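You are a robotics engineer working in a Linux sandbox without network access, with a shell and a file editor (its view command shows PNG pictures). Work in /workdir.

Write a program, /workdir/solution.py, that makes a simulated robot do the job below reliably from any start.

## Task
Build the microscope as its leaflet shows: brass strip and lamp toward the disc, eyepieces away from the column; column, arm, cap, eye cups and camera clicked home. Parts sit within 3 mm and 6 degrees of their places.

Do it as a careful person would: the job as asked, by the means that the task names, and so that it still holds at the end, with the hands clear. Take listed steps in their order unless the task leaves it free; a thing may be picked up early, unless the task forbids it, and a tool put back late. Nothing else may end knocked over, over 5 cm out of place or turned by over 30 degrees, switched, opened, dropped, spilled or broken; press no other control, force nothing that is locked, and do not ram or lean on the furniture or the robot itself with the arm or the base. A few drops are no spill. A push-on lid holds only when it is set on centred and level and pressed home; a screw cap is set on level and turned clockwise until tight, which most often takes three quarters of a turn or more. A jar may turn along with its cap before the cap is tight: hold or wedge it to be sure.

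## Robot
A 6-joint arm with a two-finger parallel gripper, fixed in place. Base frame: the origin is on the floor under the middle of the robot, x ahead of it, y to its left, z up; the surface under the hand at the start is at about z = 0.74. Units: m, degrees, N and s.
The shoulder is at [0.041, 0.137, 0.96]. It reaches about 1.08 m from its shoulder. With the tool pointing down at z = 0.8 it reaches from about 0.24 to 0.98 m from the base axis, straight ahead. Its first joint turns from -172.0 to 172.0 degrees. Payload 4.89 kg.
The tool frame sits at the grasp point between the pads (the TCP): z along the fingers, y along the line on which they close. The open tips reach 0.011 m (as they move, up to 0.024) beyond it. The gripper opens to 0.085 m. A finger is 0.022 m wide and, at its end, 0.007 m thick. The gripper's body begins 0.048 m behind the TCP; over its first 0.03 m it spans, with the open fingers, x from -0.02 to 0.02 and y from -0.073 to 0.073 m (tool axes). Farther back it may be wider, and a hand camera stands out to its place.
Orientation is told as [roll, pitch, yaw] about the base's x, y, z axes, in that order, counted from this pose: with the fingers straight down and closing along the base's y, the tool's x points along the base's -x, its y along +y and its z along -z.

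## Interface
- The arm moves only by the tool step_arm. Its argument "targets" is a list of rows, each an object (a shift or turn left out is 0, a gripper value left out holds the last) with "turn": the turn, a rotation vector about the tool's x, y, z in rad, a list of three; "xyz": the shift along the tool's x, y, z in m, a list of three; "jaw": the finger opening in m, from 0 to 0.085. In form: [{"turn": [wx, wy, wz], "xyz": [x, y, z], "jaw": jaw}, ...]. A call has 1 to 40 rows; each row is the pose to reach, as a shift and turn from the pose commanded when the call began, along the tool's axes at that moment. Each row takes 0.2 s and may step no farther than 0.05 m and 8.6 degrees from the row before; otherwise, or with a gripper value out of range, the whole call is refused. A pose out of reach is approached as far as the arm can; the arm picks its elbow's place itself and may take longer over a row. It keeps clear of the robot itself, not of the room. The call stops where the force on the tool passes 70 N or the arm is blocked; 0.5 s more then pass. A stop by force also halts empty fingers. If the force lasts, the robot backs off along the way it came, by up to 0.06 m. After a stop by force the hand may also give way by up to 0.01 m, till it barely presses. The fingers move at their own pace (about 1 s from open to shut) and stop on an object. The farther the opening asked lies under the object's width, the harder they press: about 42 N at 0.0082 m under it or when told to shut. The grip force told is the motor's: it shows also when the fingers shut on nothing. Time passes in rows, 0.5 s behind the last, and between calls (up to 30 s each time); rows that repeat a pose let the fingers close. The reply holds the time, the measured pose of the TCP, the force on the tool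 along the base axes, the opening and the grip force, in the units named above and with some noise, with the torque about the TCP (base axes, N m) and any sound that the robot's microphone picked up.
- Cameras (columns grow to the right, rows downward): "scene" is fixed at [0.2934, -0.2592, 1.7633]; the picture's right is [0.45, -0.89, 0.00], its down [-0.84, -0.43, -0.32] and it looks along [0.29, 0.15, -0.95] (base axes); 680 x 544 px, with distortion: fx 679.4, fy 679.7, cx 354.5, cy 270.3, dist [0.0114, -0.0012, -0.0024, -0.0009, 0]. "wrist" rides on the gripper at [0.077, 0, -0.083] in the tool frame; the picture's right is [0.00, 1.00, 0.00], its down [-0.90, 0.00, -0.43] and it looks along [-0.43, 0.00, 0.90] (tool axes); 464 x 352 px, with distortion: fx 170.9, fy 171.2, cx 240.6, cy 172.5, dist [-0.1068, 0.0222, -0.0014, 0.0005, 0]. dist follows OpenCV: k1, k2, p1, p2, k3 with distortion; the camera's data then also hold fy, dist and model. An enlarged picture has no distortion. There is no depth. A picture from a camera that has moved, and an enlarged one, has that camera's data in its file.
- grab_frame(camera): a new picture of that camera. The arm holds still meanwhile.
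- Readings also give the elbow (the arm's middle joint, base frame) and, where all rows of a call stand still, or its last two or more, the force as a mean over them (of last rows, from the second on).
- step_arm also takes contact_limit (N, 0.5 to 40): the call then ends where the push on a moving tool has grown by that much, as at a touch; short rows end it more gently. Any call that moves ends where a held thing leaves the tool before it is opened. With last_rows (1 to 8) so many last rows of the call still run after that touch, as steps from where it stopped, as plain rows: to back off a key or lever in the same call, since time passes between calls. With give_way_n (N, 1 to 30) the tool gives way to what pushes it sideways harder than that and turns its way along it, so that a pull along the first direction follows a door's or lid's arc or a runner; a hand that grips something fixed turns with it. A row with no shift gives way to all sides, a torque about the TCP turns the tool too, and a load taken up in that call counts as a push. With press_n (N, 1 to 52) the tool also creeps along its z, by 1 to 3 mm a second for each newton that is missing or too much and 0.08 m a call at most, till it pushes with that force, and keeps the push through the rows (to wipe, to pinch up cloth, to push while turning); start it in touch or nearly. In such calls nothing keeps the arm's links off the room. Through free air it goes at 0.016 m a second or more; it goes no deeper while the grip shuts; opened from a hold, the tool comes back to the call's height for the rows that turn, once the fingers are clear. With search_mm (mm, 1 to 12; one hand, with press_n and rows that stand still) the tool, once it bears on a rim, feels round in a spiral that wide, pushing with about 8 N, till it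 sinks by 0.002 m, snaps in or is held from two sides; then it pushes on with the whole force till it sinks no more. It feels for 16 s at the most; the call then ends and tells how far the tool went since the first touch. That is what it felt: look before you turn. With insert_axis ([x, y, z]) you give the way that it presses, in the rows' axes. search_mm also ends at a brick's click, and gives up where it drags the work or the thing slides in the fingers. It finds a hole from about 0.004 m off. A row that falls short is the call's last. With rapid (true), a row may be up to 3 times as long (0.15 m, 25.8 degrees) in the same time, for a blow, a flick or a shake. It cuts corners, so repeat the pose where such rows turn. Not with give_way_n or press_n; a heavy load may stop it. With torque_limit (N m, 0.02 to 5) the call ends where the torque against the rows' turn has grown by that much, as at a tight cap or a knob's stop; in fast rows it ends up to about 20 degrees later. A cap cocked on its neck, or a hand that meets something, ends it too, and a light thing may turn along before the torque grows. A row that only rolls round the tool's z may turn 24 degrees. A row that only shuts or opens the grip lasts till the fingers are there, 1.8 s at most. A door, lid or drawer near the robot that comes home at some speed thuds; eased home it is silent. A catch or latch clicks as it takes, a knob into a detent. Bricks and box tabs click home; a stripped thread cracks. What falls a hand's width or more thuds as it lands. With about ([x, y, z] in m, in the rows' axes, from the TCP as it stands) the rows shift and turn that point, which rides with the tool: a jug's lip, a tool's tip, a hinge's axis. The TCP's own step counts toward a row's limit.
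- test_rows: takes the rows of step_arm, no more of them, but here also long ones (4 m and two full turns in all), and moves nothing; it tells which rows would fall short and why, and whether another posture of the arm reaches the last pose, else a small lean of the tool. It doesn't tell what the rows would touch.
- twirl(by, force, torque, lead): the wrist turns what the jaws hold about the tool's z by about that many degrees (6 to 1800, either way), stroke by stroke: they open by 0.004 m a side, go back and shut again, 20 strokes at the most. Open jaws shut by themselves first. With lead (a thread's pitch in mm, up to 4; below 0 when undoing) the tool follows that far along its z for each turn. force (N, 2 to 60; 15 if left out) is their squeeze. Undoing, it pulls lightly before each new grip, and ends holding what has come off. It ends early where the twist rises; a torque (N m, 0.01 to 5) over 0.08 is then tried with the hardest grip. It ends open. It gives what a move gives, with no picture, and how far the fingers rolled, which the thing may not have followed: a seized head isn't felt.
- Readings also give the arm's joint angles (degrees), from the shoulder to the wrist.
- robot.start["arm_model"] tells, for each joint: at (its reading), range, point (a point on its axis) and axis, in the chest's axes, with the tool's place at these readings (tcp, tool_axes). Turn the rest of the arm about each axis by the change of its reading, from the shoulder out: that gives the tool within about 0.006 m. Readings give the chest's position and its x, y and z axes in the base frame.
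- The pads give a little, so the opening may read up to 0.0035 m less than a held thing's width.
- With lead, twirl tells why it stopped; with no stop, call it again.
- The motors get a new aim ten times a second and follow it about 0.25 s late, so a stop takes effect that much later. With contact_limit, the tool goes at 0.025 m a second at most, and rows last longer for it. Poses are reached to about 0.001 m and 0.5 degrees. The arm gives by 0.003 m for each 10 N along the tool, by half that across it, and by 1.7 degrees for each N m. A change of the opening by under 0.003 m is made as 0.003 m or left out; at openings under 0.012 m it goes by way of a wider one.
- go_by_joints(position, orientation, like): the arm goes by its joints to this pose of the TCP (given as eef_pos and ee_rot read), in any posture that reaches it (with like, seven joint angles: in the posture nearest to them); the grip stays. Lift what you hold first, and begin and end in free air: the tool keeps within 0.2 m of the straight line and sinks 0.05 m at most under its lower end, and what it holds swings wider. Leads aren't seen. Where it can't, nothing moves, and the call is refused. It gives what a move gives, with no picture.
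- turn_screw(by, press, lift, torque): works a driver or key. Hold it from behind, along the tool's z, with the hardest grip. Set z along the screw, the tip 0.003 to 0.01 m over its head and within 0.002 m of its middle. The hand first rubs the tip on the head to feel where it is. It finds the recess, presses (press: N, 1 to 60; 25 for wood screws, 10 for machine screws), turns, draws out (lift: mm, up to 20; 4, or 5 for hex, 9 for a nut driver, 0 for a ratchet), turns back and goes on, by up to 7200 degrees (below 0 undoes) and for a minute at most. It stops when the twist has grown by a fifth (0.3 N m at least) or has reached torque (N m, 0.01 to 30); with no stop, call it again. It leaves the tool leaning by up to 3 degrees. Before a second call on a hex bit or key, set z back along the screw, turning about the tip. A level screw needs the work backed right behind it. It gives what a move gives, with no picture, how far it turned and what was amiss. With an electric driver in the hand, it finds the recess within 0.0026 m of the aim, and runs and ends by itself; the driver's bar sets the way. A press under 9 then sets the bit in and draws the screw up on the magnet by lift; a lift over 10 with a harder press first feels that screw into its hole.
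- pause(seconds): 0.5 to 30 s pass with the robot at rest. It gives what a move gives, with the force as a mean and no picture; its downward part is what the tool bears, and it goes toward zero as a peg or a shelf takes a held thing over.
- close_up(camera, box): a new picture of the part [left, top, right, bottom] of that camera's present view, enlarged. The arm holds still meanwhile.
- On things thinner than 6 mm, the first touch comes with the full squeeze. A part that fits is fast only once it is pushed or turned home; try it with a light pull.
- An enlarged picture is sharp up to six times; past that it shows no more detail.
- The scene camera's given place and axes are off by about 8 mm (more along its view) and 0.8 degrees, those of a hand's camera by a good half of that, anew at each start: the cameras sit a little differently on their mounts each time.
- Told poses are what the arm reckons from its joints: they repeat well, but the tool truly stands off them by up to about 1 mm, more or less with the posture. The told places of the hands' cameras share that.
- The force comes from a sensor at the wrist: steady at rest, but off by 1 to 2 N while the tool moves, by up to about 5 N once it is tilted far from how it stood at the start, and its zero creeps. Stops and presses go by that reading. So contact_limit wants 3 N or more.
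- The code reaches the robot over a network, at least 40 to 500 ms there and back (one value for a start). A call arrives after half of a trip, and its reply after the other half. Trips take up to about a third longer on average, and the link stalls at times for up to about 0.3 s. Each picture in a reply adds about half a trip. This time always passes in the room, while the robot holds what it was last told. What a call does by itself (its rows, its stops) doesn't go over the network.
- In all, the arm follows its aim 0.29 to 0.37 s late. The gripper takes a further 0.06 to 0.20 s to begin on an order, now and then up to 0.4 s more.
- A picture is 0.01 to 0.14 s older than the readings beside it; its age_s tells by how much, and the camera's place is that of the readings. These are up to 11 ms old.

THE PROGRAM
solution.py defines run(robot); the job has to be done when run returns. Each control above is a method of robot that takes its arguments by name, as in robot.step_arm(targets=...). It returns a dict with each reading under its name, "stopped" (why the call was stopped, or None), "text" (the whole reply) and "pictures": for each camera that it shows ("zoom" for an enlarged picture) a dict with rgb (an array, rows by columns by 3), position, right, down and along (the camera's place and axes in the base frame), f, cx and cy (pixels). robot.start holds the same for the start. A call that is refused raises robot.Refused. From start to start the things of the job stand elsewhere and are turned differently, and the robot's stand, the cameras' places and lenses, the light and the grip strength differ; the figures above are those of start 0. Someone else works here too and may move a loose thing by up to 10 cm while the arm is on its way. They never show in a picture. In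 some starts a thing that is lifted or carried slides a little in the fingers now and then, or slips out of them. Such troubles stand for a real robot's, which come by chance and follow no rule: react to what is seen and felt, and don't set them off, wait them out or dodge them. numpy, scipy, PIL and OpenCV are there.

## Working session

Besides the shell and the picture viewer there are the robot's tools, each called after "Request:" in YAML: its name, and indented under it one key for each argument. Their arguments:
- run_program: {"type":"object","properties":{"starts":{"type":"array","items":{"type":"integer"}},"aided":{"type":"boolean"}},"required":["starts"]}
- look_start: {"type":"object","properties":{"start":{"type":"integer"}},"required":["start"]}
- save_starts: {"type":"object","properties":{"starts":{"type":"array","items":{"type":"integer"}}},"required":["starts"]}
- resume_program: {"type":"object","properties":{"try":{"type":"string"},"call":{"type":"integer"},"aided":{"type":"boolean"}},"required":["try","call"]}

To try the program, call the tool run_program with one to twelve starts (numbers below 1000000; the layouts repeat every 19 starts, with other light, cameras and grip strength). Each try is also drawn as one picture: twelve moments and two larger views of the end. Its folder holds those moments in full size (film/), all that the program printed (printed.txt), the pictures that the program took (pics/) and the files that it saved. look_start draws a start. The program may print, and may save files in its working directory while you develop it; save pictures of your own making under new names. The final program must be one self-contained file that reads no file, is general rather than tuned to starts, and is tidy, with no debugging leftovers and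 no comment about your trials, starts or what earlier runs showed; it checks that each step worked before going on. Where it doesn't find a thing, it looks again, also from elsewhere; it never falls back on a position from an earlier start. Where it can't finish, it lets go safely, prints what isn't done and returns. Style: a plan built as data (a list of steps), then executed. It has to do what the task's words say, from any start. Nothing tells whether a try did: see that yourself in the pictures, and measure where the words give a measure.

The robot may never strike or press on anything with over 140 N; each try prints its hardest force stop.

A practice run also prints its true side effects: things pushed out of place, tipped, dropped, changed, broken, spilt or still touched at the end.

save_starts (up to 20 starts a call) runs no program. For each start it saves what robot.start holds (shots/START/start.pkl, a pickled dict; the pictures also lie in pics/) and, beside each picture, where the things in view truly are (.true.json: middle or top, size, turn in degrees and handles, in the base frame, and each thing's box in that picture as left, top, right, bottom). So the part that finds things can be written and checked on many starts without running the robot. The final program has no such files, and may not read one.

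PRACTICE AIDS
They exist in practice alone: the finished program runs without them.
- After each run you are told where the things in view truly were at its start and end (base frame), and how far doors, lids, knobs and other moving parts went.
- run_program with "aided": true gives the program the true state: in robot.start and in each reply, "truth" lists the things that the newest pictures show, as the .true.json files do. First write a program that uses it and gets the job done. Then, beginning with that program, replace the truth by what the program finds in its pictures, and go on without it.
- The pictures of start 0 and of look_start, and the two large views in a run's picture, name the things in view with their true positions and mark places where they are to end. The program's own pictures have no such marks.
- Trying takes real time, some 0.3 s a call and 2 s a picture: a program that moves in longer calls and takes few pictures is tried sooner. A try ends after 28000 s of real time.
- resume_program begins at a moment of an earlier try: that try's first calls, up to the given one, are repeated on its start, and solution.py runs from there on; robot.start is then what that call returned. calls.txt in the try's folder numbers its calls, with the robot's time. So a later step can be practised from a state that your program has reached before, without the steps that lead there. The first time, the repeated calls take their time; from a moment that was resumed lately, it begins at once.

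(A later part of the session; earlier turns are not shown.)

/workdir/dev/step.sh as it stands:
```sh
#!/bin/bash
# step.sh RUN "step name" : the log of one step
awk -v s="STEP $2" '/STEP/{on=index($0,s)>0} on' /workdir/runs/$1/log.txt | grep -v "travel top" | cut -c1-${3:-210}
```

Request:
run_program:
  starts: [0,2,4,8,10,16]
  aided: true

```text
start 0: the program ran to its end; ended at 1606 s after 856 calls; force stops 0; side effects: scope camera was dropped, not set down; scope arm was dropped, not set down; scope eye0 was dropped, not set down; scope eye1 was dropped, not set down; picture: runs/021_start0/film.png
truly, at the start (base frame, m): microscope foot middle [0.556, -0.13, 0.773], turned -90.0 degrees; black stage disc middle [0.461, 0.205, 0.753], turned -90.0 degrees; spot lamp middle [0.697, 0.285, 0.775], turned -33.0 degrees; black spacer sleeve middle [0.555, 0.229, 0.77], turned 3.0 degrees; zoom body middle [0.66, -0.276, 0.783], turned -42.0 degrees; binocular head middle [0.492, -0.295, 0.788], turned -90.0 degrees; eyepiece middle [0.577, -0.348, 0.769], turned 47.0 degrees; eyepiece middle [0.631, -0.46, 0.769], turned -90.0 degrees; silver camera adapter middle [0.47, -0.374, 0.768], turned -99.0 degrees; square column middle [0.631, 0.14, 0.843], turned -90.0 degrees; focus arm middle [0.544, 0.04, 0.769], turned -90.0 degrees; column cap middle [0.475, 0.137, 0.756], turned -78.0 degrees; grey eye cup middle [0.659, -0.363, 0.755], turned 109.0 degrees; grey eye cup middle [0.562, -0.437, 0.755], turned 63.0 degrees; blue camera middle [0.456, -0.465, 0.768], turned -90.0 degrees; folded orange t-shirt middle [0.56, 0.486, 0.769], turned -89.0 degrees
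truly, at the end (base frame, m): microscope foot middle [0.557, -0.13, 0.773], turned -90.0 degrees; black stage disc middle [0.537, -0.129, 0.769], turned -124.0 degrees; spot lamp middle [0.537, -0.191, 0.799], turned -90.0 degrees; black spacer sleeve middle [0.632, -0.13, 0.82], turned -91.0 degrees; zoom body middle [0.536, -0.13, 0.861], turned -39.0 degrees; binocular head middle [0.532, -0.129, 0.921], turned -91.0 degrees; eyepiece middle [0.511, -0.099, 0.955], turned 89.0 degrees; eyepiece middle [0.51, -0.16, 0.955], turned -81.0 degrees; silver camera adapter middle [0.548, -0.129, 0.951], turned -23.0 degrees; square column middle [0.632, -0.13, 0.859], turned -90.0 degrees; focus arm middle [0.579, -0.13, 0.864], turned -90.0 degrees; column cap middle [0.632, -0.13, 0.954], turned 0.0 degrees; grey eye cup middle [0.498, -0.16, 0.976], turned 97.0 degrees; grey eye cup middle [0.499, -0.098, 0.976], turned 70.0 degrees; blue camera middle [0.531, -0.466, 0.768], turned -90.0 degrees; address label middle [0.499, -0.6, 0.815], turned -90.0 degrees
stage disc: the stage disc slipped out of the fingers
column: the column slipped out of the fingers
sleeve: the sleeve slipped out of the fingers
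focus arm: the focus arm slipped out of the fingers
column cap: the column cap slipped out of the fingers
left eyepiece: the eyepiece slipped out of the fingers
left eyepiece: the eyepiece slipped out of the fingers
right eyepiece: the eyepiece has shifted
left eye cup: the eye cup slipped out of the fingers
camera adapter: the camera adapter slipped out of the fingers
camera: the camera slipped out of the fingers
camera: something is in the way of the camera
camera: something is in the way of the camera
camera: something is in the way of the camera
camera: something is in the way of the camera
camera: something is in the way of the camera
camera: something is in the way of the camera
camera: something is in the way of the camera
Stopped: the camera could not be built in
Not done: camera, head still in line

start 2: the program ran to its end; ended at 574 s after 231 calls; force stops 0; side effects: none; picture: runs/021_start2/film.png
truly, at the start (base frame, m): microscope foot middle [0.556, 0.02, 0.773], turned -90.0 degrees; black stage disc middle [0.461, 0.355, 0.753], turned -90.0 degrees; spot lamp middle [0.7, 0.399, 0.775], turned -23.0 degrees; black spacer sleeve middle [0.547, 0.435, 0.762], turned -11.0 degrees; zoom body middle [0.68, -0.187, 0.783], turned 64.0 degrees; binocular head middle [0.438, -0.144, 0.788], turned -10.0 degrees; eyepiece middle [0.602, -0.197, 0.769], turned 136.0 degrees; eyepiece middle [0.614, -0.327, 0.769], turned -68.0 degrees; silver camera adapter middle [0.456, -0.24, 0.768], turned -90.0 degrees; square column middle [0.631, 0.29, 0.843], turned -90.0 degrees; focus arm middle [0.473, 0.197, 0.769], turned 99.0 degrees; column cap middle [0.441, 0.281, 0.756], turned 139.0 degrees; grey eye cup middle [0.576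, -0.271, 0.755], turned 109.0 degrees; grey eye cup middle [0.551, -0.32, 0.755], turned 90.0 degrees; blue camera middle [0.456, -0.315, 0.768], turned -90.0 degrees; green work board middle [0.536, 0.02, 0.757], turned -90.0 degrees
truly, at the end (base frame, m): microscope foot middle [0.556, 0.02, 0.773], turned -90.0 degrees; black stage disc middle [0.536, 0.02, 0.769], turned -176.0 degrees; spot lamp middle [0.687, 0.345, 0.758], turned -63.0 degrees; black spacer sleeve middle [0.547, 0.435, 0.762], turned -11.0 degrees; zoom body middle [0.68, -0.187, 0.783], turned 64.0 degrees; binocular head middle [0.438, -0.144, 0.788], turned -10.0 degrees; eyepiece middle [0.602, -0.197, 0.769], turned 136.0 degrees; eyepiece middle [0.614, -0.327, 0.769], turned -68.0 degrees; silver camera adapter middle [0.456, -0.24, 0.768], turned -90.0 degrees; square column middle [0.631, 0.29, 0.843], turned -90.0 degrees; focus arm middle [0.473, 0.197, 0.769], turned 99.0 degrees; column cap middle [0.441, 0.281, 0.756], turned 140.0 degrees; grey eye cup middle [0.576, -0.271, 0.755], turned 109.0 degrees; grey eye cup middle [0.551, -0.32, 0.755], turned 90.0 degrees; blue camera middle [0.456, -0.315, 0.768], turned -90.0 degrees; address label middle [0.499, -0.45, 0.815], turned -90.0 degrees
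stage disc: the stage disc is no longer where it was
lamp: the lamp slipped out of the fingers
lamp: the lamp cannot be reached
lamp: the lamp cannot be reached
lamp: the lamp cannot be reached
lamp: the lamp cannot be reached
lamp: the lamp cannot be reached
lamp: the lamp cannot be reached
lamp: the lamp cannot be reached
Stopped: the lamp could not be built in
Not done: lamp, column, sleeve, focus arm, column cap, zoom body, head, left eyepiece, right eyepiece, left eye cup, right eye cup, head in line, camera adapter, camera, head still in line

start 4: the program ran to its end; ended at 428 s after 324 calls; force stops 0; side effects: none; picture: runs/021_start4/film.png
truly, at the start (base frame, m): microscope foot middle [0.614, -0.035, 0.773], turned -91.0 degrees; black stage disc middle [0.524, 0.301, 0.753], turned -91.0 degrees; spot lamp middle [0.751, 0.367, 0.775], turned -164.0 degrees; black spacer sleeve middle [0.556, 0.383, 0.762], turned 156.0 degrees; zoom body middle [0.705, -0.17, 0.783], turned 4.0 degrees; binocular head middle [0.502, -0.208, 0.788], turned -125.0 degrees; eyepiece middle [0.674, -0.3, 0.769], turned 84.0 degrees; eyepiece middle [0.618, -0.248, 0.769], turned 9.0 degrees; silver camera adapter middle [0.654, -0.39, 0.768], turned -82.0 degrees; square column middle [0.693, 0.234, 0.843], turned -91.0 degrees; focus arm middle [0.604, 0.135, 0.769], turned -91.0 degrees; column cap middle [0.549, 0.218, 0.756], turned -39.0 degrees; grey eye cup middle [0.559, -0.311, 0.755], turned -109.0 degrees; grey eye cup middle [0.604, -0.375, 0.755], turned 89.0 degrees; blue camera middle [0.509, -0.369, 0.768], turned -91.0 degrees; green work board middle [0.594, -0.035, 0.757], turned -91.0 degrees
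truly, at the end (base frame, m): microscope foot middle [0.614, -0.035, 0.773], turned -91.0 degrees; black stage disc middle [0.561, 0.149, 0.778], turned -111.0 degrees; spot lamp middle [0.751, 0.367, 0.775], turned -164.0 degrees; black spacer sleeve middle [0.556, 0.383, 0.762], turned 156.0 degrees; zoom body middle [0.705, -0.17, 0.783], turned 4.0 degrees; binocular head middle [0.502, -0.208, 0.788], turned -125.0 degrees; eyepiece middle [0.674, -0.3, 0.769], turned 84.0 degrees; eyepiece middle [0.618, -0.248, 0.769], turned 9.0 degrees; silver camera adapter middle [0.654, -0.39, 0.768], turned -82.0 degrees; square column middle [0.693, 0.234, 0.843], turned -91.0 degrees; focus arm middle [0.604, 0.135, 0.769], turned -91.0 degrees; column cap middle [0.549, 0.218, 0.756], turned -39.0 degrees; grey eye cup middle [0.559, -0.311, 0.755], turned -109.0 degrees; grey eye cup middle [0.604, -0.375, 0.755], turned 89.0 degrees; blue camera middle [0.509, -0.369, 0.768], turned -91.0 degrees; folded orange t-shirt middle [0.61, 0.586, 0.769], turned -89.0 degrees
stage disc: the stage disc slipped out of the fingers
stage disc: no stage disc is to be seen
stage disc: no stage disc is to be seen
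stage disc: no stage disc is to be seen
stage disc: no stage disc is to be seen
stage disc: no stage disc is to be seen
stage disc: no stage disc is to be seen
stage disc: no stage disc is to be seen
Stopped: the stage disc could not be built in
Not done: stage disc, lamp, column, sleeve, focus arm, column cap, zoom body, head, left eyepiece, right eyepiece, left eye cup, right eye cup, head in line, camera adapter, camera, head still in line

start 8: the program ran to its end; ended at 2677 s after 1125 calls; force stops 0; side effects: scope eye0 was dropped, not set down; scope head was dropped, not set down; scope eye1 was dropped, not set down; picture: runs/021_start8/film.png
truly, at the start (base frame, m): microscope foot middle [0.656, -0.03, 0.773], turned -90.0 degrees; black stage disc middle [0.561, 0.305, 0.753], turned -90.0 degrees; spot lamp middle [0.774, 0.09, 0.783], turned 124.0 degrees; black spacer sleeve middle [0.63, 0.38, 0.762], turned -60.0 degrees; zoom body middle [0.775, -0.175, 0.783], turned 139.0 degrees; binocular head middle [0.612, -0.228, 0.788], turned -2.0 degrees; eyepiece middle [0.731, -0.29, 0.769], turned -90.0 degrees; eyepiece middle [0.731, -0.36, 0.769], turned -90.0 degrees; silver camera adapter middle [0.556, -0.29, 0.768], turned -90.0 degrees; square column middle [0.731, 0.24, 0.843], turned -90.0 degrees; focus arm middle [0.643, 0.14, 0.769], turned -90.0 degrees; column cap middle [0.556, 0.23, 0.756], turned -90.0 degrees; grey eye cup middle [0.676, -0.311, 0.755], turned 128.0 degrees; grey eye cup middle [0.657, -0.393, 0.755], turned -168.0 degrees; blue camera middle [0.556, -0.365, 0.768], turned -90.0 degrees; folded orange t-shirt middle [0.659, 0.586, 0.769], turned -89.0 degrees
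truly, at the end (base frame, m): microscope foot middle [0.657, -0.029, 0.773], turned -90.0 degrees; black stage disc middle [0.638, -0.029, 0.769], turned -130.0 degrees; spot lamp middle [0.637, -0.091, 0.799], turned -90.0 degrees; zoom body middle [0.637, -0.028, 0.861], turned 155.0 degrees; binocular head middle [0.632, -0.027, 0.921], turned -88.0 degrees; eyepiece middle [0.535, 0.162, 0.769], turned -68.0 degrees; eyepiece middle [0.612, -0.059, 0.955], turned -167.0 degrees; silver camera adapter middle [0.557, -0.29, 0.768], turned -90.0 degrees; square column middle [0.732, -0.029, 0.859], turned -90.0 degrees; focus arm middle [0.68, -0.028, 0.864], turned -91.0 degrees; column cap middle [0.732, -0.029, 0.954], turned -91.0 degrees; grey eye cup middle [0.534, 0.165, 0.807], turned -111.0 degrees; blue camera middle [0.557, -0.365, 0.768], turned -90.0 degrees; green work board middle [0.636, -0.029, 0.757], turned -90.0 degrees
stage disc: the stage disc slipped out of the fingers
lamp: the lamp slipped out of the fingers
column: the column slipped out of the fingers
column: the column did not go home
column: the column did not go home
column: the column did not go home
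column: the column did not go home
column: the column is no longer where it was
sleeve: the sleeve slipped out of the fingers
focus arm: the focus arm slipped out of the fingers
head: the binocular head slipped out of the fingers
left eyepiece: the eyepiece slipped out of the fingers
left eyepiece: the eyepiece slipped out of the fingers
right eyepiece: the eyepiece cannot be reached
right eyepiece: the eyepiece cannot be reached
right eyepiece: the eyepiece cannot be reached
right eyepiece: the eyepiece cannot be reached
right eyepiece: the eyepiece cannot be reached
right eyepiece: the eyepiece cannot be reached
right eyepiece: the eyepiece cannot be reached
left eye cup: the eye cup slipped out of the fingers
left eye cup: the eye cup did not go home
left eye cup: the eye cup is not in the fingers as it should be
left eye cup: the eye cup is no longer where it was
left eye cup: the eye cup slipped out of the fingers
left eye cup: the left eyepiece is not where it was
left eye cup: the left eyepiece is not where it was
left eye cup: the left eyepiece is not where it was
Stopped: the left eye cup could not be built in
Not done: left eye cup, right eye cup, head in line, camera adapter, camera, head still in line

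start 10: the program ran to its end; ended at 1187 s after 614 calls; force stops 0; side effects: none; picture: runs/021_start10/film.png
truly, at the start (base frame, m): microscope foot middle [0.65, -0.069, 0.773], turned -89.0 degrees; black stage disc middle [0.555, 0.252, 0.753], turned -175.0 degrees; spot lamp middle [0.76, 0.067, 0.783], turned 112.0 degrees; black spacer sleeve middle [0.637, 0.268, 0.77], turned -55.0 degrees; zoom body middle [0.775, -0.29, 0.783], turned -126.0 degrees; binocular head middle [0.536, -0.219, 0.788], turned 2.0 degrees; eyepiece middle [0.641, -0.277, 0.769], turned -179.0 degrees; eyepiece middle [0.75, -0.4, 0.769], turned 166.0 degrees; silver camera adapter middle [0.552, -0.33, 0.768], turned -89.0 degrees; square column middle [0.722, 0.202, 0.843], turned -89.0 degrees; focus arm middle [0.616, 0.082, 0.769], turned 102.0 degrees; column cap middle [0.549, 0.18, 0.756], turned 97.0 degrees; grey eye cup middle [0.655, -0.332, 0.755], turned 100.0 degrees; grey eye cup middle [0.634, -0.384, 0.755], turned -20.0 degrees; blue camera middle [0.553, -0.405, 0.768], turned -89.0 degrees; folded orange t-shirt middle [0.66, 0.536, 0.769], turned -89.0 degrees
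truly, at the end (base frame, m): microscope foot middle [0.651, -0.069, 0.773], turned -89.0 degrees; black stage disc middle [0.63, -0.069, 0.769], turned 125.0 degrees; spot lamp middle [0.631, -0.131, 0.799], turned -89.0 degrees; black spacer sleeve middle [0.726, -0.069, 0.82], turned 1.0 degrees; zoom body middle [0.631, -0.068, 0.861], turned -28.0 degrees; binocular head middle [0.627, -0.068, 0.921], turned -89.0 degrees; eyepiece middle [0.604, -0.038, 0.955], turned -145.0 degrees; eyepiece middle [0.606, -0.1, 0.955], turned -174.0 degrees; silver camera adapter middle [0.643, -0.068, 0.951], turned -41.0 degrees; square column middle [0.725, -0.068, 0.859], turned -89.0 degrees; focus arm middle [0.673, -0.068, 0.864], turned -90.0 degrees; column cap middle [0.725, -0.068, 0.954], turned 90.0 degrees; grey eye cup middle [0.594, -0.1, 0.976], turned 79.0 degrees; grey eye cup middle [0.592, -0.038, 0.976], turned 12.0 degrees; blue camera middle [0.643, -0.068, 0.986], turned 2.0 degrees; green work board middle [0.63, -0.069, 0.757], turned -89.0 degrees
column: the column slipped out of the fingers
sleeve: the sleeve is no longer where it was
zoom body: the zoom body slipped out of the fingers
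zoom body: something is in the way of the zoom body
zoom body: something is in the way of the zoom body
zoom body: something is in the way of the zoom body
zoom body: something is in the way of the zoom body
head: the binocular head slipped out of the fingers
right eye cup: the eye cup slipped out of the fingers
The microscope is built.

start 16: the program ran to its end; ended at 1761 s after 936 calls; force stops 1, the hardest at 70 N; side effects: none; picture: runs/021_start16/film.png
truly, at the start (base frame, m): microscope foot middle [0.606, 0.02, 0.773], turned -90.0 degrees; black stage disc middle [0.496, 0.379, 0.753], turned -49.0 degrees; spot lamp middle [0.72, 0.307, 0.783], turned 106.0 degrees; black spacer sleeve middle [0.58, 0.331, 0.77], turned -4.0 degrees; zoom body middle [0.671, -0.13, 0.783], turned -90.0 degrees; binocular head middle [0.492, -0.154, 0.788], turned -173.0 degrees; eyepiece middle [0.604, -0.2, 0.769], turned -2.0 degrees; eyepiece middle [0.703, -0.309, 0.769], turned 103.0 degrees; silver camera adapter middle [0.656, -0.302, 0.768], turned 97.0 degrees; square column middle [0.681, 0.29, 0.843], turned -90.0 degrees; focus arm middle [0.548, 0.169, 0.769], turned -99.0 degrees; column cap middle [0.506, 0.28, 0.756], turned -90.0 degrees; grey eye cup middle [0.551, -0.244, 0.755], turned -98.0 degrees; grey eye cup middle [0.689, -0.193, 0.755], turned 47.0 degrees; blue camera middle [0.538, -0.309, 0.768], turned -61.0 degrees; address label middle [0.549, -0.45, 0.815], turned -90.0 degrees
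truly, at the end (base frame, m): microscope foot middle [0.608, 0.021, 0.773], turned -90.0 degrees; black stage disc middle [0.589, 0.021, 0.769], turned -111.0 degrees; spot lamp middle [0.588, -0.04, 0.799], turned -90.0 degrees; black spacer sleeve middle [0.684, 0.02, 0.82], turned 179.0 degrees; zoom body middle [0.588, 0.023, 0.861], turned -74.0 degrees; binocular head middle [0.584, 0.022, 0.921], turned -90.0 degrees; eyepiece middle [0.562, 0.054, 0.955], turned 17.0 degrees; eyepiece middle [0.562, -0.008, 0.955], turned 104.0 degrees; silver camera adapter middle [0.657, -0.378, 0.754], turned -117.0 degrees; square column middle [0.683, 0.02, 0.859], turned -91.0 degrees; focus arm middle [0.631, 0.022, 0.864], turned -91.0 degrees; column cap middle [0.683, 0.02, 0.954], turned -92.0 degrees; grey eye cup middle [0.55, 0.054, 0.976], turned -54.0 degrees; grey eye cup middle [0.55, -0.008, 0.976], turned 84.0 degrees; blue camera middle [0.539, -0.309, 0.768], turned -61.0 degrees; address label middle [0.55, -0.449, 0.815], turned -90.0 degrees
lamp: the lamp did not go home
lamp: the lamp did not go home
lamp: the lamp is no longer where it was
column: the column slipped out of the fingers
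sleeve: the sleeve slipped out of the fingers
zoom body: the zoom body slipped out of the fingers
left eye cup: the eye cup slipped out of the fingers
right eye cup: the eye cup did not go home
right eye cup: the eye cup did not go home
right eye cup: the eye cup has shifted
camera adapter: the camera adapter slipped out of the fingers
camera adapter: something is in the way of the camera adapter
camera adapter: something is in the way of the camera adapter
camera adapter: something is in the way of the camera adapter
camera adapter: the arm was stopped on its way
camera adapter: something is in the way of the camera adapter
camera adapter: something is in the way of the camera adapter
camera adapter: something is in the way of the camera adapter
Stopped: the camera adapter could not be built in
Not done: camera adapter, camera, head still in line
```

```bash
cd /workdir && f(){ dev/step.sh $1 "$2" 170 | grep -v -E "travel top|find .* expected|refit near 0.6[0-9] \[[^]]*\]\[ ?-?0\.  " ; }; f 021_start0 "camera" | sed -n '/STEP camera [0-9]/,$p' | head -24; echo; f 021_start10 "zoom body" | head -30; echo; f 021_start16 "camera adapter" | sed -n 6,40p
```

```text
[1174.1] STEP camera 353
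[1174.1]   plan 0.14 direct True started False grasp [ 0.    0.   41.15] [-0.  0. -1.] 0.04 pick [ 0. -0. -1.] put [ 0.01  0.   -1.  ] [-1.    0.01 -0.01]
[1179.5]     refit near 0.82 [ 0.42 0.04 -0.37][ 0.46 0.07 -0.03] far 0.82 [ 0.4  0.1 -0.39][ 0.73 0.15 -0.03]
[1184.0]     refit near 0.79 [-0.02 0.03 0.28][0.2 0.04 0.02] far 0.81 [-0.02 0.05 0.35][0.25 0.05 0.04]
[1186.4]   shut width 39.5 of 40.0 force 41.6 [ 0.4 -0.1 -0.2] miss [0.36 0.17 0.37][ 0.45 -0.07 0.28]
[1189.1]     refit near 0.88 [-0.25 0.38 -0.21][ 0.19 -0.01 0.04] far 0.88 [-0.23 0.38 -0.23][ 0.19 -0.01 0.05]
[1192.6] DROP camera 7 22 [ 456.27 -465.65 1031.32]
[1194.3]       >> heard: thud [ 1.1 -0.4 -1.4]
[1195.8] MISHAP the camera slipped out of the fingers
[1209.8]     refit near 0.76 [0.14 0.15 0.02][ 0. -0. 0.] far 0.76 [0.14 0.16 0.03][ 0. -0. 0.]
[1209.8]    find camera standing [0.71 0.7  0.3 ] [ 531.02 -466.4   768.03]
[1209.8]   plan 8.62 direct False started False grasp [-0.    6.57 13.4 ] [ 0.   -0.5   0.87] 0.04 pick [-0.    0.5  -0.87] put [ 0.43  0.75 -0.5 ] [0.25 0.43 0.87]
[1246.5]     refit near 0.55 [ 0.08 0.5 -0.15][ 0.33 0.23 -0.17] far 0.56 [ 0.09 0.43 -0.16][ 0.25 0.13 -0.18]
[1252.2] MISHAP something is in the way of the camera
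[1267.4]     refit near 0.72 [-0.03 -0.11 0.03][ 0.  -0.  -0.02] far 0.72 [-0.03 -0.12 0.03][ 0.  -0.  -0.02]
[1267.4]   plan 9.26 direct False started False grasp [-0.    9.3  14.62] [-0.   -0.71  0.71] 0.04 pick [-0.    0.71 -0.71] put [-0.35 -0.61 -0.71] [ 0.35  0.61 -0.71]
[1302.4]       >> out of reach, approached as far as the arm can: row 18 (row 18: joint 3 at its end (1 is at the shoulder); short by 0.018 m and 2.0 degrees) [ 0.3  0.9 
[1306.2]     refit near 0.85 [ 0.54 0.21 -0.04][-0.05 -0.11 -0.33] far 0.85 [ 0.54 0.2 -0.04][-0.05 -0.12 -0.33]
[1311.0] MISHAP something is in the way of the camera
[1313.1]       >> out of reach, approached as far as the arm can: row 6 (row 6: joint 3 at its end (1 is at the shoulder); short by 0.005 m and 0.0 degrees) [ 0.7  0.4 -1
[1326.2]     refit near 0.72 [-0.04 0.08 0.03][ 0.  -0.  -0.03] far 0.73 [-0.05 0.09 0.03][ 0.  -0.  -0.03]
[1326.2]   plan 9.84 direct False started False grasp [-0.05  6.66 12.69] [ 0.   -0.5   0.87] 0.04 pick [-0.01  0.48 -0.88] put [ 0.43  0.75 -0.5 ] [0.25 0.43 0.87]
[1362.8]     refit near 0.58 [0.34 0.18 0.47][ 1.73 -0.33 0.43] far 0.57 [0.3 0.23 0.44][ 1.72 -0.17 0.5 ]
[1368.6] MISHAP something is in the way of the camera

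[ 430.8] STEP zoom body 123
[ 430.8]   plan 0.03 direct True started False grasp [-0.    0.   67.62] [ 0. -0. -1.] 0.0554 pick [ 0. -0. -1.] put [ 0. -0. -1.] [-0.97  0.26 -0.  ]
[ 435.5]     refit near 0.88 [ 0.97 0.19 -0.37][0.  0.12 0.71] far 0.87 [ 0.98 0.19 -0.39][-0.02 0.16 1.2 ]
[ 440.1]     refit near 0.81 [-0.14 -0.04 -0.05][0.01 0.1 0.46] far 0.81 [-0.14 -0.04 -0.07][ 0.02 0.1 -0.72]
[ 442.5]   shut width 54.9 of 55.4 force 43.1 [1.1 1.2 0.9] miss [-0.  -0.33 0.21][-0.02 0.01 -0.06]
[ 445.2]     refit near 0.85 [0.28 0.08 0.05][-0.08 0.18 -1.12] far 0.85 [0.28 0.08 0.05][-0.08 0.18 -1.35]
[ 449.4] DROP zoom body 7 13 [ 735.88 -227.25  943.62]
[ 450.9]       >> heard: thud [1.2 0.4 0.4]
[ 452.4] MISHAP the zoom body slipped out of the fingers
[ 464.6]     refit near 0.79 [0.27 0.1 0.07][ 0.  -0.  -0.04] far 0.79 [0.28 0.11 0.07][ 0.  -0.  -0.04]
[ 464.6]    find zoom body standing [0.25 0.2  0.2 ] [ 814.39 -212.18  775.01]
[ 464.6]    find zoom body tipped [0.71 0.24 0.23] [ 813.   -199.89  765.92]
[ 464.6]   plan 5.51 direct False started False grasp [ 0.   13.62 62.  ] [-0. -1. -0.] 0.0554 pick [-0.03  0.12 -0.99] put [ 0.12  0.03 -0.99] [-0.97 -0.21 -0.12]
[ 500.7]     refit near 0.59 [ 0.24 -0.87 1. ][ 1.84 0.56 -0.97] far 0.58 [ 0.23 -0.85 0.89][ 1.88 0.47 -0.73]
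[ 507.2] MISHAP something is in the way of the zoom body
[ 522.1]     refit near 0.80 [0.21 0.02 0.06][ 0.  -0.  0.01] far 0.80 [0.21 0.02 0.06][ 0.  -0.  0.01]
[ 522.1]   plan 5.88 direct False started False grasp [ 0.   13.62 62.  ] [-0. -1. -0.] 0.0554 pick [-0.03  0.12 -0.99] put [-0.04 -0.12 -0.99] [-0.31 -0.94  0.12]
[ 557.4]     refit near 0.87 [ 0.01 -0.17 0.01][-0.35 -0.1 -0.27] far 0.87 [ 0.02 -0.18 -0.01][-0.46 0.49 -0.2 ]
[ 563.6] MISHAP something is in the way of the zoom body
[ 578.0]     refit near 0.78 [-0.2 -0.14 0.07][ 0.  -0.  0.03] far 0.78 [-0.21 -0.14 0.07][ 0.  -0.  0.03]
[ 578.0]   plan 6.34 direct False started False grasp [ 0.   13.62 62.  ] [ 0. -1. -0.] 0.0554 pick [-0.03  0.12 -0.99] put [ 0.12  0.03 -0.99] [-0.97 -0.21 -0.12]
[ 614.0]     refit near 0.58 [ 0.26 -0.84 0.7 ][ 1.76 0.74 -1.41] far 0.58 [ 0.24 -0.79 0.64][ 1.88 0.35 -1.34]
[ 620.6] MISHAP something is in the way of the zoom body
[ 635.5]     refit near 0.77 [0.11 0.02 0.07][ 0. -0. 0.] far 0.77 [0.11 0.02 0.07][ 0. -0. 0.]
[ 635.5]   plan 6.63 direct False started False grasp [-0.   13.62 62.  ] [-0. -1. -0.] 0.0554 pick [-0.03  0.12 -0.99] put [-0.04 -0.12 -0.99] [-0.31 -0.94  0.12]
[ 670.9]     refit near 0.86 [ 0.34 -0.08 -0.36][-0.36 0.08 -0.47] far 0.86 [ 0.35 -0.08 -0.37][-0.37 0.1 -0.45]
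[ 677.4] MISHAP something is in the way of the zoom body
[ 691.5]     refit near 0.81 [-0.15 -0.06 0.02][ 0.  -0.  -0.01] far 0.81 [-0.15 -0.06 0.02][ 0.  -0.  -0.01]
[ 691.5]   plan 7.48 direct False started False grasp [-0.   13.62 62.  ] [ 0. -1. -0.] 0.0554 pick [-0.03  0.12 -0.99] put [ 0.12  0.03 -0.99] [-0.97 -0.21 -0.12]
[ 727.6]     refit near 0.59 [ 0.47 -0.64 1.38][ 1.97 0.14 -1.43] far 0.59 [-0.04 0.96 -0.32][ 4.61 -1.74 -1.45]

[1208.6]     refit near 0.72 [-0.04 0.45 -0.12][-0.03 0.01 1.31] far 0.72 [-0.06 0.39 -0.11][ 0.1  0.02 -0.2 ]
[1213.4] DROP camera adapter 12 16 [ 617.44  -84.55 1004.08]
[1215.0]       >> heard: thud [ 0.  -0.1  0.2]
[1216.5] MISHAP the camera adapter slipped out of the fingers
[1228.2]    find camera adapter standing [0.27 0.24 0.22] [ 518.64 -460.84  760.46]
[1228.2]    find camera adapter tipped [0.39 0.29 0.28] [ 656.4  -380.54  751.07]
[1228.2]    find camera adapter again [0.38 0.29 0.29] [ 656.41 -381.04  750.24]
[1228.2]    find camera adapter again [0.38 0.29 0.29] [ 656.48 -381.09  750.07]
[1251.5]    find camera adapter standing [0.26 0.23 0.22] [ 657.01 -371.02  760.3 ]
[1251.5]    find camera adapter tipped [0.4  0.32 0.31] [ 656.45 -379.32  753.  ]
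[1251.5]    find camera adapter again [0.4  0.32 0.32] [ 656.43 -379.68  752.65]
[1251.5]    find camera adapter again [0.39 0.33 0.32] [ 656.46 -379.6   752.69]
[1251.5]   plan 9.71 direct False started False grasp [-3.69 17.75 27.92] [ 0.26 -0.97 -0.  ] 0.0292 pick [ 0.1   0.24 -0.97] put [ 0.1   0.24 -0.97] [-0.88  0.47  0.02]
[1287.5]     refit near 0.53 [-0.25 0.82 1.93][-0.89 -1.58 1.13] far 0.53 [-0.26 0.85 1.98][-0.03 -2.01 1.02]
[1291.2] MISHAP something is in the way of the camera adapter
[1303.7]     refit near 0.68 [-0.04 -0.06 -0.02][ 0. -0. -0.] far 0.68 [-0.04 -0.06 -0.02][ 0.  -0.  -0.01]
[1303.7]    find camera adapter standing [0.41 0.29 0.29] [ 656.61 -380.71  750.69]
[1303.7]    find camera adapter tipped [0.41 0.41 0.29] [ 656.55 -380.58  751.01]
[1303.7]    find camera adapter again [0.41 0.41 0.3 ] [ 656.65 -380.65  750.73]
[1303.7]    find camera adapter again [0.42 0.41 0.3 ] [ 656.63 -380.57  750.79]
[1325.6]    find camera adapter standing [0.3  0.29 0.29] [ 782.34 -192.71  762.9 ]
[1325.6]    find camera adapter tipped [0.42 0.31 0.31] [ 656.58 -379.05  753.28]
[1325.6]    find camera adapter again [0.42 0.31 0.3 ] [ 656.58 -379.14  753.22]
[1325.6]    find camera adapter again [0.41 0.31 0.29] [ 656.59 -379.13  753.12]
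[1325.6]   plan 8.81 direct False started False grasp [ 0.  20.1 27.9] [-0. -1. -0.] 0.0292 pick [-0.02  0.01 -1.  ] put [-0.02  0.01 -1.  ] [-0.89  0.45  0.02]
[1359.4]     refit near 0.64 [-0.09 0.32 0.81][-0.49 -1.13 -0.34] far 0.64 [-0.12 0.35 0.9 ][-0.52 -1.18 -0.36]
[1363.7] MISHAP something is in the way of the camera adapter
[1376.1]     refit near 0.70 [0.06 0.02 0.01][ 0.  -0.  -0.02] far 0.70 [0.06 0.02 0. ][ 0.  -0.  -0.03]
[1376.1]    find camera adapter standing [0.41 0.31 0.3 ] [ 656.63 -380.4   750.97]
[1376.1]    find camera adapter tipped [0.42 0.41 0.31] [ 656.62 -380.19  751.37]
[1376.1]    find camera adapter again [0.41 0.4  0.31] [ 656.65 -380.72  750.59]
[1376.1]    find camera adapter again [0.41 0.41 0.31] [ 656.63 -380.65  750.62]
[1400.6]    find camera adapter standing [0.28 0.26 0.22] [ 657.86 -371.36  760.34]
[1400.6]    find camera adapter tipped [0.42 0.33 0.32] [ 656.6  -379.    753.36]
[1400.6]    find camera adapter again [0.42 0.33 0.33] [ 656.61 -379.19  753.21]
```

```bash
cd /workdir && ls && wc -l src/*.py && cat build.sh && cat dev/stress.py && ls runs | tail -12
```

```text
__pycache__
build.sh
dev
pics
runs
shots
solution.py
src
start0
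tmp
    18 src/05_dev.py
   255 src/10_geometry.py
   139 src/20_parts.py
   206 src/30_robot.py
   109 src/40_views.py
   144 src/50_fit.py
   140 src/55_search.py
   240 src/58_scene.py
   224 src/60_planning.py
   665 src/70_job.py
  2140 total
#!/bin/bash
# dev build keeps the #DEV lines; "final" strips them
cd /workdir
if [ "$1" = final ]; then cat src/*.py | grep -v '#DEV$' > solution.py; else cat src/*.py > solution.py; fi
python3 -m py_compile solution.py && wc -l solution.py


# practice harness: lets go of parts on the way
_travel, _explore = Job.travel, Job.explore
_S = {'dropped': set(), 'rng': None}
def _explore2(self):
    _S['rng'] = np.random.default_rng(int(self.arm.robot.start['pictures']['wrist']['rgb'].sum()) % 100000)
    _explore(self)
def _travel2(self, target, jaw=None):
    if self.held and id(self.held) not in _S['dropped']:
        _S['dropped'].add(id(self.held))
        if _S['rng'].random() < 0.55:
            arm = self.arm
            way = find_way(arm.kinematics, Obstacles(self.scene.solids() + self.scene.clutter), arm.aim, target, self.moving_points(jaw))
            k = max(1, int(len(way) * _S['rng'].uniform(0.15, 0.9)))
            arm.follow(way[:k])
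            w = self.grasp.width
            log('DROP', self.held.kind.name, k, len(way), self.held_middle * 1000)
            arm.set_jaw(min(w + 0.012, OPEN))
            self.check_hold()
    _travel(self, target, jaw)
Job.travel, Job.explore = _travel2, _explore2
020_start29
020_start30
020_start34
020_start35
020_start36
020_start37
021_start0
021_start10
021_start16
021_start2
021_start4
021_start8
```

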